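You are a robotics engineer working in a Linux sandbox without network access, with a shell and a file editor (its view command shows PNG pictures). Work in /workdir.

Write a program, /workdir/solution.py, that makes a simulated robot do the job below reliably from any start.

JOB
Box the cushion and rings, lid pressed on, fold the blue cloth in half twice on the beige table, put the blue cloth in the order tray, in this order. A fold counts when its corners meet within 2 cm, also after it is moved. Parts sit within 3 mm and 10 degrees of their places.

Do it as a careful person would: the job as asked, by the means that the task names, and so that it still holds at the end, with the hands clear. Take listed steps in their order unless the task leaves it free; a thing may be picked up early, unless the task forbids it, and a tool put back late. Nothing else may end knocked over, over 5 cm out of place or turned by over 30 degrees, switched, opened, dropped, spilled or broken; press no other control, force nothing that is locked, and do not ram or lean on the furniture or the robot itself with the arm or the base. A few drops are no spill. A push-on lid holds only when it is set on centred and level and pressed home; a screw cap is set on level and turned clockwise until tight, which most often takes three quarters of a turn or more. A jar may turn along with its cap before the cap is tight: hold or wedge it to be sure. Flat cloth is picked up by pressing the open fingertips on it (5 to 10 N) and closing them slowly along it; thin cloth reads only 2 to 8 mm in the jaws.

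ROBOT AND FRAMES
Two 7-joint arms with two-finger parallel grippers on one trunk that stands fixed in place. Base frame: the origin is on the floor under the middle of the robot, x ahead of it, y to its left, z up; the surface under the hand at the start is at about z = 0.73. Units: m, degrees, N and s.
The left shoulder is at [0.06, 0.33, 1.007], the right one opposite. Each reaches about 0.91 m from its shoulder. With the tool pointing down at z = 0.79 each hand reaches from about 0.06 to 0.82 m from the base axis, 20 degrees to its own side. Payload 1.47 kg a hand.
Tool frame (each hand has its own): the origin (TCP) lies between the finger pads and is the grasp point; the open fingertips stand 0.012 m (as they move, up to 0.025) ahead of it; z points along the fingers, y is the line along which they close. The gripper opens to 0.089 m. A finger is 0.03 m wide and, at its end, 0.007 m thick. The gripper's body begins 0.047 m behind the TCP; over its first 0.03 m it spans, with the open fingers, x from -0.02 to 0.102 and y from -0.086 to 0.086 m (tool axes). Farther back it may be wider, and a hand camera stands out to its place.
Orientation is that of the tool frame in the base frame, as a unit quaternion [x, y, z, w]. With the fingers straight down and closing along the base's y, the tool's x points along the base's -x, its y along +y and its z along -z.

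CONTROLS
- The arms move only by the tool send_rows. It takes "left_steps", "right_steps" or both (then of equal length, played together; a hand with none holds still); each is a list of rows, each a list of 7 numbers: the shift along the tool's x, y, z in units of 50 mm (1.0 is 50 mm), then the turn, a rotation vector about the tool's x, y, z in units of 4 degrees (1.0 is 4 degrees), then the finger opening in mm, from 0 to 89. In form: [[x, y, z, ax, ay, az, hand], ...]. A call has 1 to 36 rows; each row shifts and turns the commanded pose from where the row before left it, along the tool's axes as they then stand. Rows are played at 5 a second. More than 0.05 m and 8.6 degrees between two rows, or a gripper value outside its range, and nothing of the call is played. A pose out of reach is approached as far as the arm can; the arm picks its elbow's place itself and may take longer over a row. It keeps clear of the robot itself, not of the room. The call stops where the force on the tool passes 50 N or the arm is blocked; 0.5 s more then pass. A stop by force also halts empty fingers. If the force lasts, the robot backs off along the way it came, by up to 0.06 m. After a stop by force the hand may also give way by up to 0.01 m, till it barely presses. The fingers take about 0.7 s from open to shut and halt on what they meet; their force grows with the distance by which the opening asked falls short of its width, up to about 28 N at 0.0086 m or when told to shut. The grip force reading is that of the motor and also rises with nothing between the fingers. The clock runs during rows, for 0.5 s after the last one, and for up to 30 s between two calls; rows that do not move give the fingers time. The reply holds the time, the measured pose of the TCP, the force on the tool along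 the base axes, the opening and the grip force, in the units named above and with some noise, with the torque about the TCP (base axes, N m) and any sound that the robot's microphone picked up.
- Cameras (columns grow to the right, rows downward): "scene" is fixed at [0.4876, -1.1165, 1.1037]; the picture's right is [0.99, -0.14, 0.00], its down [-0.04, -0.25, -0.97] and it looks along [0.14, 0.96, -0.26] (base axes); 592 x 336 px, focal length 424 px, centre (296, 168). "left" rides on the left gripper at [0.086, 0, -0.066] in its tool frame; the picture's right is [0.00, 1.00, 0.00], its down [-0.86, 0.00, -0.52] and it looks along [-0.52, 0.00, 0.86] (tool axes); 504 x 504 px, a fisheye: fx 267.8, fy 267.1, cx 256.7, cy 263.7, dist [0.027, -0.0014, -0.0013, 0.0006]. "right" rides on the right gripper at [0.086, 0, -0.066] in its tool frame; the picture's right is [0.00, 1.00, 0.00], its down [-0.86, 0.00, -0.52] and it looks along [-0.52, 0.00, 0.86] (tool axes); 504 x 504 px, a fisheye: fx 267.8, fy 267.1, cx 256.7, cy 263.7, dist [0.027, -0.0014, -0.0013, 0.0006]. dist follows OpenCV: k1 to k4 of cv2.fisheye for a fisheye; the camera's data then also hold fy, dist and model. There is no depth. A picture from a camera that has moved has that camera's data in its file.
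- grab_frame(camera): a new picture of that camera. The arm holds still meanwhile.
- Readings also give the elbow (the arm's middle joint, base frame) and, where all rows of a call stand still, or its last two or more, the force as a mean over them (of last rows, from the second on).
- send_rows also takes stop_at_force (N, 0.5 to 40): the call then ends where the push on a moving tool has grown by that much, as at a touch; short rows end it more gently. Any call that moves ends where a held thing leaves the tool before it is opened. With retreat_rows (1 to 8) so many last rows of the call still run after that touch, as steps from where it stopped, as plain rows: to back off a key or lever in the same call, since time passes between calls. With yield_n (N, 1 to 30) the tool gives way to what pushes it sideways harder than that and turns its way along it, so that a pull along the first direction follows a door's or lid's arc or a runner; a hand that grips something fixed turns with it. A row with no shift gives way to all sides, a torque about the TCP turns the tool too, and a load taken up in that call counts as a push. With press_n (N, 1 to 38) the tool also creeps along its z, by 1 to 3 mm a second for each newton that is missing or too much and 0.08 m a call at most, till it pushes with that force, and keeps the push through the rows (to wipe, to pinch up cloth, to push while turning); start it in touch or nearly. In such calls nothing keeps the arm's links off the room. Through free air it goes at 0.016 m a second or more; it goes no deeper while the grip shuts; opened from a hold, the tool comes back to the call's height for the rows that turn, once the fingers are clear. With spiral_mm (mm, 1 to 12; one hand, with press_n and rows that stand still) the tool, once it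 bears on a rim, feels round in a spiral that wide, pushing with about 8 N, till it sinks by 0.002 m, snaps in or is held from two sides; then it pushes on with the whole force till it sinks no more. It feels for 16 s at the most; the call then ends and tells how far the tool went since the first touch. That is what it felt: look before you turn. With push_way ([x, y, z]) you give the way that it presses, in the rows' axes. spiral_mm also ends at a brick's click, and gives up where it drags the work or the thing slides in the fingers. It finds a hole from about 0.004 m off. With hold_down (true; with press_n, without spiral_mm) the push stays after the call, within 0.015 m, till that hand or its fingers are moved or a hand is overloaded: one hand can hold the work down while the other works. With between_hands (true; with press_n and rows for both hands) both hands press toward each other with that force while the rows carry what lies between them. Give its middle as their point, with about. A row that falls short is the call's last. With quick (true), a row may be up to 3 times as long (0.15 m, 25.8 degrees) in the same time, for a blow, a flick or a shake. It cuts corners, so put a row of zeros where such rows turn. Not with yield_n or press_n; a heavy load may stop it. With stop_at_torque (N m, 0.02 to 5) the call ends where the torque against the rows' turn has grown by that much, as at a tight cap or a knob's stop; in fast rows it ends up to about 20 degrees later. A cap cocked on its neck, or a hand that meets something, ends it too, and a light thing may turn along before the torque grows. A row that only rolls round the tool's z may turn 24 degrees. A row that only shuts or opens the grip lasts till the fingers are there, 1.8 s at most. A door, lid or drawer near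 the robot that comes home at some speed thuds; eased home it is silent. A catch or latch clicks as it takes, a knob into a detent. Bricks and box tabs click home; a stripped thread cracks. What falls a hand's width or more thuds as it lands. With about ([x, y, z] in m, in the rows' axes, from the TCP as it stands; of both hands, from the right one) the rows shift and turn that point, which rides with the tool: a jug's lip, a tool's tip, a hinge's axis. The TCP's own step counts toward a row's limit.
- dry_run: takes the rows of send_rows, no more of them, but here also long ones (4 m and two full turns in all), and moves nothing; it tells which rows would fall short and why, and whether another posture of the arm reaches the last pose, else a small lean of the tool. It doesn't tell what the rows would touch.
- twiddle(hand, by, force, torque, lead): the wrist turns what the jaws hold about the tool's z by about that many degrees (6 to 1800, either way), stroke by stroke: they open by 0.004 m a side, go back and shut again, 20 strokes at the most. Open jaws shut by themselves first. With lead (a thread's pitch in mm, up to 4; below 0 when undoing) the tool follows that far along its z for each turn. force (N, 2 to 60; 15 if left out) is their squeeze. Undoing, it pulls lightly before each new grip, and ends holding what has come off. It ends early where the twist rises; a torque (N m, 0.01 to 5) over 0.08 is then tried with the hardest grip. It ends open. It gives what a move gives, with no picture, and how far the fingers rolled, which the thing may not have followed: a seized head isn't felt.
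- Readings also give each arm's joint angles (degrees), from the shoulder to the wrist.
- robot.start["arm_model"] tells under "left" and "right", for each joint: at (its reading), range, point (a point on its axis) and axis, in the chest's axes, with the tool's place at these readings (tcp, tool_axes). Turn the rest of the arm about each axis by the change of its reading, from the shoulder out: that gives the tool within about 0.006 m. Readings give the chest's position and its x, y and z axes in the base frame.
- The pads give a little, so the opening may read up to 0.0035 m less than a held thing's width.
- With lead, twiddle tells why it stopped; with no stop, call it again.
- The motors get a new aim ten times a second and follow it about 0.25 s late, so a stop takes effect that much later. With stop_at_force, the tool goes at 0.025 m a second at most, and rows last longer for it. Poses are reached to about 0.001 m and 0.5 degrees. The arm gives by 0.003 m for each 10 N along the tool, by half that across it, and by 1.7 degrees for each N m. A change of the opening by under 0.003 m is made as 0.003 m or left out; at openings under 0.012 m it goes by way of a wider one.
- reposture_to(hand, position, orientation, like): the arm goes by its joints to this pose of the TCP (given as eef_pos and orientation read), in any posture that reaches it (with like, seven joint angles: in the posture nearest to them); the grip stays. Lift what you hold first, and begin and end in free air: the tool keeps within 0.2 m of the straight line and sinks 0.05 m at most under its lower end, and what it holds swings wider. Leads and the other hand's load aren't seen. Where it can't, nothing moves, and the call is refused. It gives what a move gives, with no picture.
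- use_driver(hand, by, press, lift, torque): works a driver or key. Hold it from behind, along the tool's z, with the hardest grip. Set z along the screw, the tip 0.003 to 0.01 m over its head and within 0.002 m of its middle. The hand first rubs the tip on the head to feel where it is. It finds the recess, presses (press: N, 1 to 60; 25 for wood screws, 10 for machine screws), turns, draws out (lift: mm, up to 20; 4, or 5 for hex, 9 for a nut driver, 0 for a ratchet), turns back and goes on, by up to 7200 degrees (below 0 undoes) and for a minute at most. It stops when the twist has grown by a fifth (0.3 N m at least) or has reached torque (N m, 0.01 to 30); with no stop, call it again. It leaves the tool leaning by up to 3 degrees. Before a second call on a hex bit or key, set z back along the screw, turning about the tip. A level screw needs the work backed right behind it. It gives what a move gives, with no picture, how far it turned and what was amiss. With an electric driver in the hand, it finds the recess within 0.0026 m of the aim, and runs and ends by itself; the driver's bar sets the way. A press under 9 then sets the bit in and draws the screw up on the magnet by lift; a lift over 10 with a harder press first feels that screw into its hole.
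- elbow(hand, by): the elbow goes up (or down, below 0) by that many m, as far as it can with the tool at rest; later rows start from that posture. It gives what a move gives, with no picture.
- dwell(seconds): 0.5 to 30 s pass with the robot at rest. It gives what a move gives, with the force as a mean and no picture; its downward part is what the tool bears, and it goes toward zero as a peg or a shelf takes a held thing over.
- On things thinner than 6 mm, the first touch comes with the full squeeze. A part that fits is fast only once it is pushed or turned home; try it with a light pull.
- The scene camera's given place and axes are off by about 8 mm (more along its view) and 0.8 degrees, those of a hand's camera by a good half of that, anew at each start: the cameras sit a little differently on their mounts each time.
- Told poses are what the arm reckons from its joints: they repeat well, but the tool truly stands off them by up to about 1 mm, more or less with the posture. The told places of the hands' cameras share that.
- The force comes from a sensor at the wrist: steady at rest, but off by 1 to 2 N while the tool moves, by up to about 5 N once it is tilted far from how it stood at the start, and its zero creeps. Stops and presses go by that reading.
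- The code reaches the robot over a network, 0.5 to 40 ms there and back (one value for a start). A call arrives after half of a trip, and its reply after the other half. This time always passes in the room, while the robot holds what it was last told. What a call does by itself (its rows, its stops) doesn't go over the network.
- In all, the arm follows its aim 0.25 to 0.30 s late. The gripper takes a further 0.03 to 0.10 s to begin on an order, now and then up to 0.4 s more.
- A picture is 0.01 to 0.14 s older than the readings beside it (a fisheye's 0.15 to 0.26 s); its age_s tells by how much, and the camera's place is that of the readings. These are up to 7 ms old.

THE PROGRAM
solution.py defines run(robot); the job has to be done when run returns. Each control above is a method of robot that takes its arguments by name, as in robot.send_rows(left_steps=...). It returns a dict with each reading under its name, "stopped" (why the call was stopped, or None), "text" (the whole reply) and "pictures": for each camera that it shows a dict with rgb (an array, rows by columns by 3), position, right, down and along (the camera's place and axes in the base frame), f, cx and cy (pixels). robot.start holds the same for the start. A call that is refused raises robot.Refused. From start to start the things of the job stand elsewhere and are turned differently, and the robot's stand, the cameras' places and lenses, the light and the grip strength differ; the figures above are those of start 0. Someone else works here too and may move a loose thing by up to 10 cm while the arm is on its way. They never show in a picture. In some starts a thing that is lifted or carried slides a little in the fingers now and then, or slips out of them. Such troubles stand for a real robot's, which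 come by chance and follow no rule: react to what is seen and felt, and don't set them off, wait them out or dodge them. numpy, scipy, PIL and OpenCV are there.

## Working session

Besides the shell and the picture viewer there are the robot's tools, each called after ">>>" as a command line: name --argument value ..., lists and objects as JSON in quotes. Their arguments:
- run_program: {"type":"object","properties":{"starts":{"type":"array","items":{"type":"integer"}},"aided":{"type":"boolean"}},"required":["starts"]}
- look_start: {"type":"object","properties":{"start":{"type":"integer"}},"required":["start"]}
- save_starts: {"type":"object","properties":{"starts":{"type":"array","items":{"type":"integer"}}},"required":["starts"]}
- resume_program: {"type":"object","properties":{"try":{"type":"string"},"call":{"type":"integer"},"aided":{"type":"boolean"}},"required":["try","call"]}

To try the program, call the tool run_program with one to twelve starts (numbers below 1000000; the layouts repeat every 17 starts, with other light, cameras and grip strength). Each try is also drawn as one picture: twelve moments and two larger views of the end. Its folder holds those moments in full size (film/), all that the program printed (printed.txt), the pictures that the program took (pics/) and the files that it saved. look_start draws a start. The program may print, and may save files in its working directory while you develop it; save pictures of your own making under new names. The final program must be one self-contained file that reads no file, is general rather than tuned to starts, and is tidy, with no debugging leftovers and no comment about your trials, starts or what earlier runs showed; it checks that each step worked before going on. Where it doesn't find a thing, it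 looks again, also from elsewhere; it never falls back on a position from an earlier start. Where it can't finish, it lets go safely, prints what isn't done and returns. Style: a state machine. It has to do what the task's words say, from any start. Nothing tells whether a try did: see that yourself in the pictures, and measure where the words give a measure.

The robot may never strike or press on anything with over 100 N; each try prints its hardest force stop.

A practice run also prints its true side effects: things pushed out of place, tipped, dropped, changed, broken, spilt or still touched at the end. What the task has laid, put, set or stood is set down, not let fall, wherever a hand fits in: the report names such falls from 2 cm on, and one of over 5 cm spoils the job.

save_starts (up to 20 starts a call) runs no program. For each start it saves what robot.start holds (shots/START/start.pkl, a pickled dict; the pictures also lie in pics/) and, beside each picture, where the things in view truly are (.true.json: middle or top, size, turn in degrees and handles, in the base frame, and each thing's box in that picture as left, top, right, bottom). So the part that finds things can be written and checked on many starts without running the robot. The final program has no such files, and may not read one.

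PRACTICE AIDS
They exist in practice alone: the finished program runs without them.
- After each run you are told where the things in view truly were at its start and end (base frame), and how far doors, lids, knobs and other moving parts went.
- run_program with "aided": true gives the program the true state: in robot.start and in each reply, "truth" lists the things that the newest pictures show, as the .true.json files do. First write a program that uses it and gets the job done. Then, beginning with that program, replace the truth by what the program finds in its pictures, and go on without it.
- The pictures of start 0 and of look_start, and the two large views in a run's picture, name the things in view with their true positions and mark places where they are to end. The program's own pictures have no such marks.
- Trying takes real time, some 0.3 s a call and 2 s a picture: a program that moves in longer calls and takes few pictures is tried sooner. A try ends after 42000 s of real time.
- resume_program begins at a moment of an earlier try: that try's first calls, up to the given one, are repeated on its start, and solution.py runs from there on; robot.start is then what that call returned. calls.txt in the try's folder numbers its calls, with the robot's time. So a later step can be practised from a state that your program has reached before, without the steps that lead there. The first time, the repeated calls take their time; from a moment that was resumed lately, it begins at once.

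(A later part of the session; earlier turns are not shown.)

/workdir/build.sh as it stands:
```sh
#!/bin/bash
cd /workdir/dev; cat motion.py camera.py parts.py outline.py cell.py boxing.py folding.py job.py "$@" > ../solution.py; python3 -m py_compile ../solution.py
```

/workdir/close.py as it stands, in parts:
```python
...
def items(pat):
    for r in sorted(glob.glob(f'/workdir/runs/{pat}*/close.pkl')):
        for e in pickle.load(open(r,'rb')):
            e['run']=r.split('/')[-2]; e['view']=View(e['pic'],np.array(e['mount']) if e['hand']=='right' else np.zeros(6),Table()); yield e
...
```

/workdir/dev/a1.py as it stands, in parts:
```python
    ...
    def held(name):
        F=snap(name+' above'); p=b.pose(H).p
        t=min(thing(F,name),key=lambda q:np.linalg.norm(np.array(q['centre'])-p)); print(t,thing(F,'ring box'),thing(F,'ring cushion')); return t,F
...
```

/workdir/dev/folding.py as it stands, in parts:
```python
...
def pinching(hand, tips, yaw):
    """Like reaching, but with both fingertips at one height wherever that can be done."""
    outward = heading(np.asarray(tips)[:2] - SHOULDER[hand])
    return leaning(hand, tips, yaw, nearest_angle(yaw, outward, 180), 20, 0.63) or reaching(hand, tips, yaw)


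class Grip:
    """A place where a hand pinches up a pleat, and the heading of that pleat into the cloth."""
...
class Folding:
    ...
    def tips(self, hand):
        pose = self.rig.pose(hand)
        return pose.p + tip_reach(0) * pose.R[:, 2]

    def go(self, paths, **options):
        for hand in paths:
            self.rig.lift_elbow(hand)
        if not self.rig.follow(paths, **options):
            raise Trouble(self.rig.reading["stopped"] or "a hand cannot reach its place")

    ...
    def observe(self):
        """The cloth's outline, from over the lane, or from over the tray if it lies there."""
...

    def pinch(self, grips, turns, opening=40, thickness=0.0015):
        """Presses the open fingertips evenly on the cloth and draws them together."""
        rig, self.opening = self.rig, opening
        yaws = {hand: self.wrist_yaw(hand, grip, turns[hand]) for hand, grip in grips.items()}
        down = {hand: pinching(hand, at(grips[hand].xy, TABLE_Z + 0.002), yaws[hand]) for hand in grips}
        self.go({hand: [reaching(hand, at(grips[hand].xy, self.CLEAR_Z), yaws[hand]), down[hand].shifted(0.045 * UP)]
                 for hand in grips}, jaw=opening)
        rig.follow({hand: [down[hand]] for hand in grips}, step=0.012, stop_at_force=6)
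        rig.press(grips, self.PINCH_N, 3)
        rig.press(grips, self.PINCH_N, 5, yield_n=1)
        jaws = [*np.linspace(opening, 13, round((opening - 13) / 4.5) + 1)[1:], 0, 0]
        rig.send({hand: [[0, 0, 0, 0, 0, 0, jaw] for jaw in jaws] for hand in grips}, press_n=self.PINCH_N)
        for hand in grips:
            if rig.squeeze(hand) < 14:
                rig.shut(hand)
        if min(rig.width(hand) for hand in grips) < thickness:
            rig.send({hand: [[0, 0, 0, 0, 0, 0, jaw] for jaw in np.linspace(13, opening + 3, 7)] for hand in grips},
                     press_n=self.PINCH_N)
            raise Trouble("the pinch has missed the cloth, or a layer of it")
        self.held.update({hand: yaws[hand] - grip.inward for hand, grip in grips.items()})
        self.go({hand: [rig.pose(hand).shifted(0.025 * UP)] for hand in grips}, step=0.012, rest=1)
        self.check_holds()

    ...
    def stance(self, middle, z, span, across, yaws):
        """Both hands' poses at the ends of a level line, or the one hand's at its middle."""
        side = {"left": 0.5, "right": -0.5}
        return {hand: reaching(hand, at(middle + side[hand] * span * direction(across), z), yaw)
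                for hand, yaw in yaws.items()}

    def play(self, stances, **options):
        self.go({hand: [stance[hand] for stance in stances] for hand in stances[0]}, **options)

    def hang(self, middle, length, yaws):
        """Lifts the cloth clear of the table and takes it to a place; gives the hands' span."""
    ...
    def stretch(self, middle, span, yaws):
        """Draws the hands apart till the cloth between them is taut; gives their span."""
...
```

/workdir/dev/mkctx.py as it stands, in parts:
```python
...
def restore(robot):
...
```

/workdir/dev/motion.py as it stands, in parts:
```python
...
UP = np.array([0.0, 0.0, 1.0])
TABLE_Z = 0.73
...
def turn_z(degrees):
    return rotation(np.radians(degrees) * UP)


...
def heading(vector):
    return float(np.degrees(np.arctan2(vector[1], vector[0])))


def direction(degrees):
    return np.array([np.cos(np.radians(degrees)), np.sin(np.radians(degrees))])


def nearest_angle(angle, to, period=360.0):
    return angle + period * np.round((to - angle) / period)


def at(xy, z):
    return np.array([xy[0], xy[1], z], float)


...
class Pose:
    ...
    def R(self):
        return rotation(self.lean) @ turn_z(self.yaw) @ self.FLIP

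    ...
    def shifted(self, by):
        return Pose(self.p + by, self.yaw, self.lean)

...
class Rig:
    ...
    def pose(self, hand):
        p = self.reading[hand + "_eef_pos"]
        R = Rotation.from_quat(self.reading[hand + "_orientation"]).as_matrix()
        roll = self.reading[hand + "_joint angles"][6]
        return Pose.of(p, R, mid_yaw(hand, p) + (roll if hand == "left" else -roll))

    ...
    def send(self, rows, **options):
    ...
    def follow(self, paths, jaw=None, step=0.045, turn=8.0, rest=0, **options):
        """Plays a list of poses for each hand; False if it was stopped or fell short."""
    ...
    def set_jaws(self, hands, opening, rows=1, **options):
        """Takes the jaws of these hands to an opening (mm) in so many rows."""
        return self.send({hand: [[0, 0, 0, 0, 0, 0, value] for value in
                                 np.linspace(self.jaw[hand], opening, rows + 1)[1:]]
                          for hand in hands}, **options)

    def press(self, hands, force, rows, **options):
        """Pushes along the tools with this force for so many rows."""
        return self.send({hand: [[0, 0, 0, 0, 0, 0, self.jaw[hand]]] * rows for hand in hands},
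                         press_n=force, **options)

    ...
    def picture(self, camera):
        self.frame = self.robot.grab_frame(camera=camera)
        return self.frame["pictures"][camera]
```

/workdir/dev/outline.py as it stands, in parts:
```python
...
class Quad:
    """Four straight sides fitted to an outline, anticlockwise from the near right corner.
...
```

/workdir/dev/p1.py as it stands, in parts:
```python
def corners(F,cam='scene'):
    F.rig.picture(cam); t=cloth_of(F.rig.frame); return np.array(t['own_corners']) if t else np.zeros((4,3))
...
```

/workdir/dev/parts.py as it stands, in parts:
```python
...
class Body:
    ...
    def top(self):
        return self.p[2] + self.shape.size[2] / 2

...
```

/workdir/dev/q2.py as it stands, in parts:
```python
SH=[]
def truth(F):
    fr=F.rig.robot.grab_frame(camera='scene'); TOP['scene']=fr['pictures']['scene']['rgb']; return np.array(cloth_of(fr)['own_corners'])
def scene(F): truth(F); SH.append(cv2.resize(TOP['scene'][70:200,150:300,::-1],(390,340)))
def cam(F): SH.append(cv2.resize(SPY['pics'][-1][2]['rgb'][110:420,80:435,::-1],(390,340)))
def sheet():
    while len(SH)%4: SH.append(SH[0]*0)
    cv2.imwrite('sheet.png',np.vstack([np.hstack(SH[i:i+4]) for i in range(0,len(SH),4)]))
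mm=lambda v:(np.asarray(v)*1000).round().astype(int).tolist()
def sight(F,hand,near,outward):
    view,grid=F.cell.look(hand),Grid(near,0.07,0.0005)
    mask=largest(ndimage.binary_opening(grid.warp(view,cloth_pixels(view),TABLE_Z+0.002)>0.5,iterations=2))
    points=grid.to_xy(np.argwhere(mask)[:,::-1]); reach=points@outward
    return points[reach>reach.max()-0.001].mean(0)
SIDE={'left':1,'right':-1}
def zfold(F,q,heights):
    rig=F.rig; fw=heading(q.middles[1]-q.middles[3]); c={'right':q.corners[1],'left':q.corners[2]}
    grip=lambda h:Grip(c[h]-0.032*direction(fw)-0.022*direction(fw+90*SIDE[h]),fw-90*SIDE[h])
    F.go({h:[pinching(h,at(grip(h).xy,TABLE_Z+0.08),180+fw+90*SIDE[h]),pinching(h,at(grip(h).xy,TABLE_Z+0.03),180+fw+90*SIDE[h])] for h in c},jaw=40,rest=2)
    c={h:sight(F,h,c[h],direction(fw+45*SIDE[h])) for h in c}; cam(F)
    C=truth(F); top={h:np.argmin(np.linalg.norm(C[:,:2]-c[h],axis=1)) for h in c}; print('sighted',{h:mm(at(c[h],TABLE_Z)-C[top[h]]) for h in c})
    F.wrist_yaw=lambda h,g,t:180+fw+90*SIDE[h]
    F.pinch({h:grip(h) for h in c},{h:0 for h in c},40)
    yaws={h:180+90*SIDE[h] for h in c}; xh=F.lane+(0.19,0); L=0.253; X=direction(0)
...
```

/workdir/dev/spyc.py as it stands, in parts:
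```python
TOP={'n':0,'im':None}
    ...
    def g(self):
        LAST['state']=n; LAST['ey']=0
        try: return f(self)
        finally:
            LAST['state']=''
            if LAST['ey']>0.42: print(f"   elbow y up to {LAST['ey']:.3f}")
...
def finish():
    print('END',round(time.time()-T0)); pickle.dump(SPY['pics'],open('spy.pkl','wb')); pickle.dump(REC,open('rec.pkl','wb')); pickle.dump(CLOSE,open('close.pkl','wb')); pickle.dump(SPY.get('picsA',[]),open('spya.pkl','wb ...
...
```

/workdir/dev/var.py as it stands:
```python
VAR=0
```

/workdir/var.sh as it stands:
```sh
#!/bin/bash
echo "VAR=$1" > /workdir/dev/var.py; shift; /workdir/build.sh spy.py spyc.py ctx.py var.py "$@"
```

View /workdir/v/a.png

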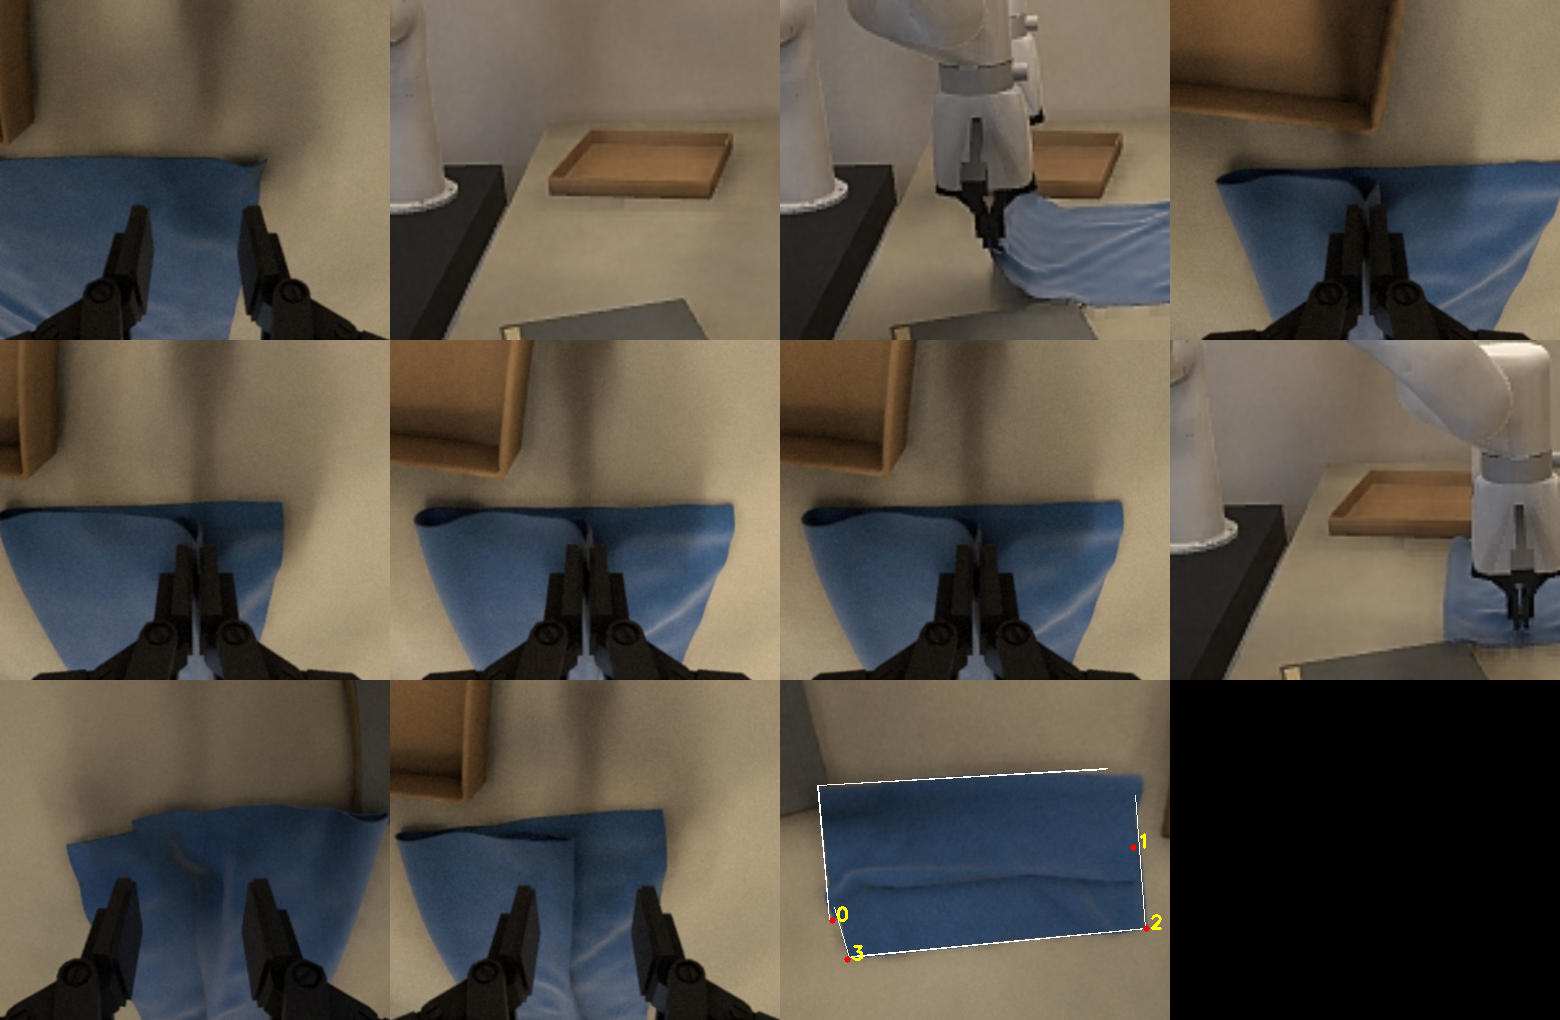

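```bash
cd /workdir
python3 - <<'EOF'
s=open('/workdir/dev/folding.py').read()
s=s.replace('''    def pinch(self, grips, turns, opening=40, thickness=0.0015):''','''    def stroke(self, jaws, drifts, force):
        """Takes the jaws through these openings with the fingertips pressed down, while the hands drift."""
        steps = np.abs(np.diff([self.rig.jaw[next(iter(drifts))], *jaws]))
        self.rig.send({hand: [[*(self.rig.pose(hand).R.T @ at(drift, 0) * step / steps.sum() / 0.05), 0, 0, 0, jaw]
                              for step, jaw in zip(steps, jaws)] for hand, drift in drifts.items()}, press_n=force)

    def pinch(self, grips, turns, opening=40, thickness=0.0015, drifts=None):''')
s=s.replace('''        rig.send({hand: [[0, 0, 0, 0, 0, 0, jaw] for jaw in jaws] for hand in grips}, press_n=self.PINCH_N)
''','''        self.stroke(jaws, drifts or dict.fromkeys(grips, (0, 0)), self.PINCH_N)
''')
open('/workdir/dev/folding.py','w').write(s)
s=open('/workdir/dev/q2.py').read()
open('/workdir/dev/qlib.py','w').write(s[:s.index('def zfold')].replace("[70:200,150:300,::-1]","[60:210,190:362,::-1]"))
EOF
cat > dev/q3.py <<'EOF'
def land(F,goal,press,drifts,op,report):
    rig=F.rig
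    F.go({h:[goal[h].shifted(0.04*UP)] for h in goal},step=0.02,rest=1); report('above')
    for h in goal: rig.picture(h); cam(F)
    F.go({h:[goal[h].shifted(0.006*UP)] for h in goal},step=0.012,rest=1); report('low')
    hs=[h for h in goal if press[h]]; ns=[h for h in goal if not press[h]]
    if hs:
        rig.follow({h:[goal[h].shifted(-0.005*UP)] for h in hs},step=0.01,stop_at_force=3); rig.press(hs,5,2); report('down')
        F.stroke([13,*np.linspace(13,op+3,6)[1:]],{h:drifts[h] for h in hs},5); report('stroked')
    if ns: rig.set_jaws(ns,13); rig.set_jaws(ns,op,3); report('opened')
    F.held.clear(); rig.follow({h:[rig.pose(h).shifted(0.04*UP)] for h in goal},step=0.015,rest=3); report('free')
    for h in goal: rig.picture(h); cam(F)
def fold1(F,q,press,op=38,inset=0.027,h0=0.115):
    rig=F.rig; fw=heading(q.middles[1]-q.middles[3]); c={'left':q.corners[2],'right':q.corners[1]}; X=direction(0)
    out={h:fw+45*SIDE[h] for h in c}; grip=lambda h:Grip(c[h]-inset*direction(out[h]),out[h]+180)
    F.go({h:[pinching(h,at(grip(h).xy-0.03*direction(fw),TABLE_Z+0.07),180+out[h])] for h in c},jaw=op,rest=2)
    c={h:sight(F,h,c[h],direction(out[h])) for h in c}
    C=truth(F); top={h:np.argmin(np.linalg.norm(C[:,:2]-c[h],axis=1)) for h in c}; print('sighted',{h:mm(at(c[h],TABLE_Z)-C[top[h]]) for h in c})
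    F.wrist_yaw=lambda h,g,t:180+out[h]; dr=0.00035*op
    F.pinch({h:grip(h) for h in c},{h:0 for h in c},op,drifts={h:-dr*direction(fw+90*SIDE[h]) for h in c})
    yaws={h:180+45*SIDE[h] for h in c}; xh=F.lane+(0.20,0); L=0.285
    span=F.hang(xh+0.09*X,L,yaws); span=F.stretch(xh+0.09*X,span,yaws)
    st=lambda x,z:F.stance(xh+x*X,TABLE_Z+z,span,90,yaws); xr=0.02-(L-0.025-h0)/0.85
    F.play([st(0.09,L+0.015),st(0.02,L-0.025),st(xr,h0),st(xr+0.04,h0),st(xr+0.10,0.07)],step=0.025,rest=2); scene(F)
    C=truth(F); low={h:[i for i in np.argsort(-SIDE[h]*C[:,1]) if i not in top.values()][0] for h in c}; C0=C
    d={h:sight(F,h,F.tips(h)[:2]+(0.05,0.03*SIDE[h]),direction(45*SIDE[h])) for h in c}; cam(F)
    print('sighted',{h:mm(at(d[h],TABLE_Z)-C[low[h]]) for h in c},'ahead',{h:mm(d[h]-F.tips(h)[:2]) for h in c})
    fw=heading(d['left']-d['right'])-90; dv={h:dr*direction(fw+90*SIDE[h]) for h in c}
    def report(tag):
        C=truth(F); print(f'{tag:8}',*[f"{h[0]} top-low {mm(C[top[h]]-C[low[h]])} slid {mm((C-C0)[low[h],:2])} tip {mm((C[top[h]]-F.tips(h))@turn_z(fw+45*SIDE[h]))}" for h in c])
    land(F,{h:pinching(h,at(d[h]-inset*direction(fw+45*SIDE[h])-dv[h],TABLE_Z),180+fw+45*SIDE[h]) for h in c},press,dv,op,report)
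    F.outline=F.observe(); SH.append(cv2.resize(TOP['im'][70:410,60:450],(390,340)))
def fold2(F,q,press,op=44,h0=0.115,share=0.5):
    rig=F.rig; h='right'; fw=heading(q.middles[0]-q.middles[2]); F.wrist_yaw=lambda h,g,t:nearest_angle(g.inward,90)
    F.go({h:[pinching(h,at(q.middles[0]-0.05*direction(fw),TABLE_Z+0.07),180+fw)]},jaw=op,rest=2)
    K,H=sight(F,h,q.corners[0],direction(fw-45)),sight(F,h,q.corners[1],direction(fw+45)); fw=heading(H-K)-90; w=np.linalg.norm(H-K)*share
    C=truth(F); o=np.argsort(C[:,1]); order=[*sorted(o[2:],key=lambda i:-C[i,2]),*sorted(o[:2],key=lambda i:C[i,2])]; print('sighted',mm(at(H,TABLE_Z)-C[order[2:]]),'width',mm(H-K))
    F.pinch({h:Grip(H-w*direction(fw+90)-0.02*direction(fw),fw+180)},{h:0},op,0.003)
    yaws={h:90}; X=direction(-90); xh=F.lane+(0.13,-0.05); L=0.285
    F.hang(xh+0.09*X,L,yaws); scene(F); st=lambda x,z:F.stance(xh+x*X,TABLE_Z+z,0,90,yaws); xr=0.02-(L-0.025-h0)/0.85
    F.play([st(0.09,L+0.015),st(0.02,L-0.025),st(xr,h0),st(xr+0.04,h0),st(xr+0.10,0.07)],step=0.025,rest=2); C0=truth(F)
    t=F.tips(h)[:2]; K,H=sight(F,h,t+(-0.075,-0.05),direction(-135)),sight(F,h,t+(0.075,-0.05),direction(-45)); cam(F); fw=heading(H-K)-90
    print('sighted',mm(at(H,TABLE_Z)-C0[order[:2]]),'width',mm(H-K),'ahead',mm(H-t))
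    def report(tag):
        C=truth(F); print(f'{tag:8}',mm(C[order[1:]]-C[order[0]]),'slid',mm((C-C0)[order[0],:2]),'xy',mm(max(np.linalg.norm((a-b)[:2]) for a in C for b in C)),'max',mm(max(np.linalg.norm(a-b) for a in C for b in C)))
    land(F,{h:pinching(h,at(H-w*direction(fw+90)-0.02*direction(fw),TABLE_Z+0.003),180+fw)},{h:press},{h:(0,0)},op,report)
    F.outline=F.observe(); SH.append(cv2.resize(TOP['im'][70:410,60:450],(390,340)))
def run(robot):
    job=restore(robot); F=job.folding
    try:
        F.outline=F.observe(); fold1(F,Quad(F.outline),{'left':True,'right':VAR>0})
        fold2(F,Quad(F.outline),True)
    except Trouble as e: print('TROUBLE',e)
    finally: sheet(); finish()
EOF
./var.sh 0 qlib.py q3.py
```

```text
(no output)
```

>>> resume_program --try "029_start3" --call 190 --aided true

```text
start 3: the program ran to its end; ended at 388 s after 59 calls; force stops 0; side effects: care cloth is still touched; picture: runs/043_start3/film.png
truly, at the start (base frame, m): ring box middle [0.292, -0.216, 0.747], turned 126.0 degrees; ring cushion middle [0.439, -0.122, 0.751], turned -162.0 degrees; copper ring middle [0.392, -0.191, 0.75], turned 118.0 degrees; copper ring middle [0.266, -0.353, 0.741], turned -18.0 degrees; copper ring middle [0.324, -0.357, 0.741], turned 132.0 degrees; ring box lid middle [0.292, -0.05, 0.754], turned -125.0 degrees; blue cloth middle [0.431, 0.129, 0.746], its own corners [[0.494, 0.043, 0.731], [0.43, 0.132, 0.731], [0.338, 0.237, 0.731], [0.498, 0.132, 0.731]], 28% lying open; beige table top [0.596, 0.152, 0.73], turned 90.0 degrees; order tray top [0.382, 0.446, 0.734], turned -100.0 degrees; grey work board middle [0.377, -0.156, 0.737], turned -75.0 degrees
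truly, at the end (base frame, m): ring box middle [0.619, -0.266, 0.738], turned 180.0 degrees; ring box lid middle [0.619, -0.266, 0.762], turned 180.0 degrees; blue cloth middle [0.453, 0.132, 0.735], its own corners [[0.508, -0.019, 0.747], [0.534, 0.271, 0.741], [0.54, 0.269, 0.731], [0.514, -0.012, 0.731]], 43% lying open; beige table top [0.596, 0.152, 0.73], turned 90.0 degrees; order tray top [0.382, 0.446, 0.734], turned -100.0 degrees; grey work board middle [0.377, -0.156, 0.737], turned -75.0 degrees; order tray middle [0.382, 0.446, 0.744], turned -100.0 degrees; black work board middle [0.636, -0.143, 0.516], turned -90.0 degrees; brass cube middle [0.574, -0.298, 0.521], turned -90.0 degrees; white bead middle [0.636, -0.298, 0.519], turned -90.0 degrees; loop cap middle [0.708, -0.268, 0.527], turned -90.0 degrees
```

```bash
cd /workdir && grep -vE "CTX|elbow" runs/043*/log.txt | cut -c1-220; cp runs/043*/sheet.png v/a.png
```

```text
lane [0.33  0.131] tray [0.381 0.445] [0.116 0.115] 80.0
 317.2 observe top1 cover 1.04 true [307 305 306 304] diag [435 430] quad [297 304 313 308] flaw 8
sighted {'left': [-6, -5, -5], 'right': [-2, 4, -5]}
 330.7 pinch l 1.9>1.9mm 25N  +1.1/-0.3 +0.2/-0.1 r 2.4>2.4mm 25N  -1.1/0.3 -0.2/0.1
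 337.6 stretch 0.232 -> 0.247
sighted {'left': [-6, -3, -2], 'right': [-2, 3, -4]} ahead {'left': [45, 13], 'right': [30, -14]}
above    l top-low [-1, -18, 52] slid [1, 0] tip [29, -6, 14] r top-low [9, 16, 42] slid [0, 0] tip [33, 7, 6]
low      l top-low [0, -20, 19] slid [-2, 2] tip [29, -5, 14] r top-low [8, 17, 3] slid [0, -1] tip [33, 7, 6]
down     l top-low [0, -21, 16] slid [-1, 2] tip [29, -5, 14] r top-low [7, 17, 3] slid [0, -1] tip [33, 6, 6]
stroked  l top-low [-11, -6, 19] slid [11, 0] tip [29, -5, 18] r top-low [8, 17, 3] slid [-1, -1] tip [33, 6, 6]
opened   l top-low [-11, -6, 19] slid [11, 0] tip [29, -5, 18] r top-low [1, 8, 3] slid [-2, -4] tip [36, -7, -1]
free     l top-low [-7, 1, 13] slid [11, 0] tip [36, -4, -27] r top-low [5, 10, 3] slid [-2, -4] tip [38, -3, -38]
 357.5 observe top2 cover 0.49 true [ 12 279  15 289] diag [278 289] quad [139 292 148 316] flaw 10
sighted [[0, 4, -5], [-5, -6, -8]] width [140, 1]
 385.4 shut w 0.0024 F 25.3
 387.5 pinch r 5.7>48.1mm 2N  -0.4/-0.1 +0.1/-0.2
TROUBLE the pinch has missed the cloth, or a layer of it
END 248
```

View /workdir/v/a.png

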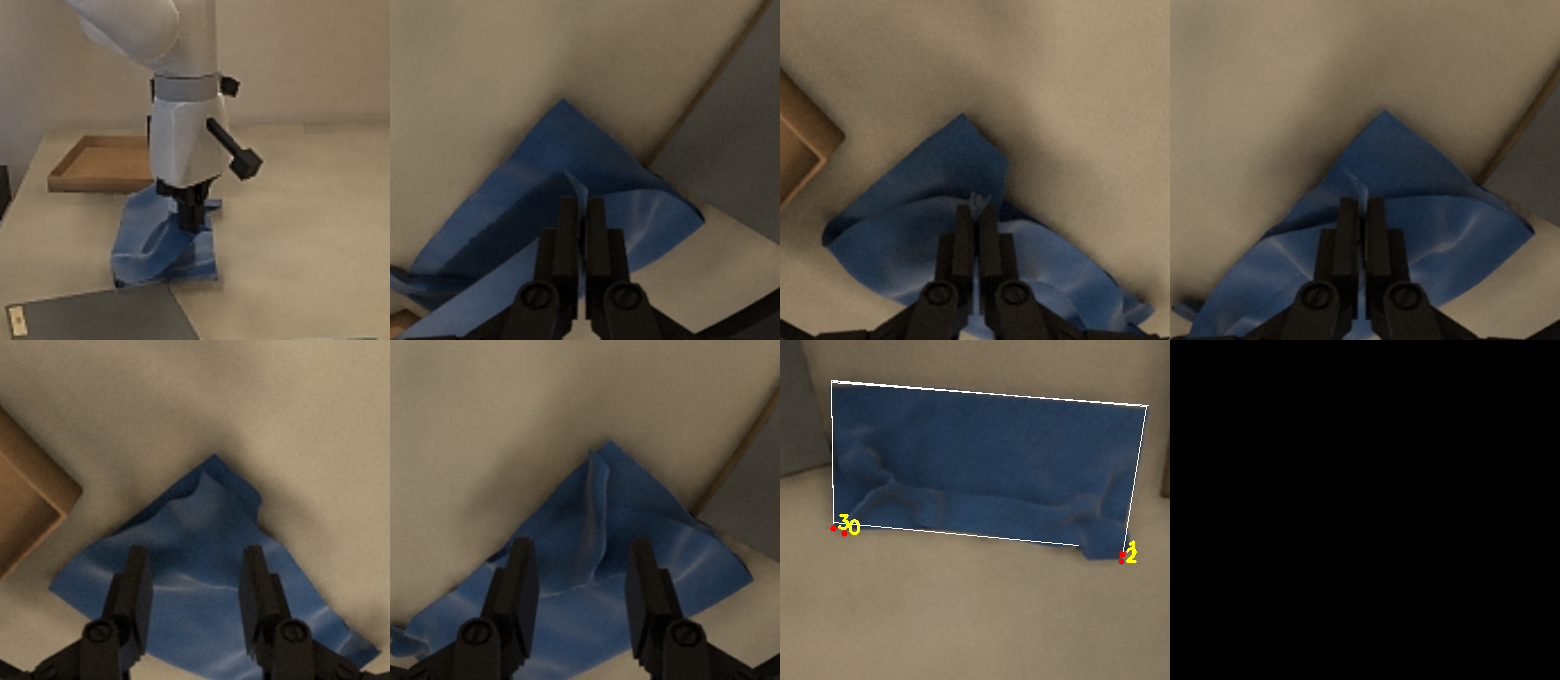

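```bash
cd /workdir && ls && wc -l dev/*.py && cat build.sh var.sh
```

```text
__pycache__
build.sh
close.py
dev
mont.py
pics
rec.py
runs
shots
solution.py
start0
sumlog.sh
tops.py
v
var.sh
    65 dev/a1.py
    18 dev/a2.py
    14 dev/a3.py
    16 dev/a4.py
    15 dev/a5.py
    15 dev/a6.py
   114 dev/base0.py
   439 dev/boxing.py
    21 dev/c1.py
     4 dev/c2.py
    29 dev/c3.py
   146 dev/camera.py
    41 dev/cell.py
   101 dev/clothvis.py
    10 dev/ctx.py
    37 dev/dbg.py
    24 dev/e1.py
    20 dev/e2.py
    30 dev/e3.py
    23 dev/e4.py
    21 dev/e5.py
    43 dev/e6.py
   106 dev/e7.py
   100 dev/e7lib.py
    16 dev/e8.py
   409 dev/folding.py
    19 dev/full.py
    60 dev/job.py
    20 dev/mkctx.py
   234 dev/motion.py
   112 dev/outline.py
    34 dev/p1.py
     8 dev/p2.py
    27 dev/p3.py
    15 dev/p4.py
    24 dev/p5.py
    28 dev/p6.py
    31 dev/p7.py
   290 dev/parts.py
    37 dev/q1.py
    54 dev/q2.py
    54 dev/q3.py
    15 dev/qlib.py
    14 dev/r1.py
    38 dev/spy.py
   116 dev/spyc.py
    15 dev/t_all.py
    12 dev/t_bias.py
    10 dev/t_board.py
     7 dev/t_c13.py
    12 dev/t_c2.py
    18 dev/t_cal.py
    23 dev/t_col.py
    41 dev/t_fit.py
    13 dev/t_hull.py
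     8 dev/t_j.py
    24 dev/t_lay.py
    20 dev/t_out.py
    13 dev/t_pin.py
    10 dev/t_quad.py
    11 dev/t_r13.py
    13 dev/t_spot.py
     7 dev/t_tray.py
     1 dev/var.py
  3365 total
#!/bin/bash
cd /workdir/dev; cat motion.py camera.py parts.py outline.py cell.py boxing.py folding.py job.py "$@" > ../solution.py; python3 -m py_compile ../solution.py
#!/bin/bash
echo "VAR=$1" > /workdir/dev/var.py; shift; /workdir/build.sh spy.py spyc.py ctx.py var.py "$@"
```

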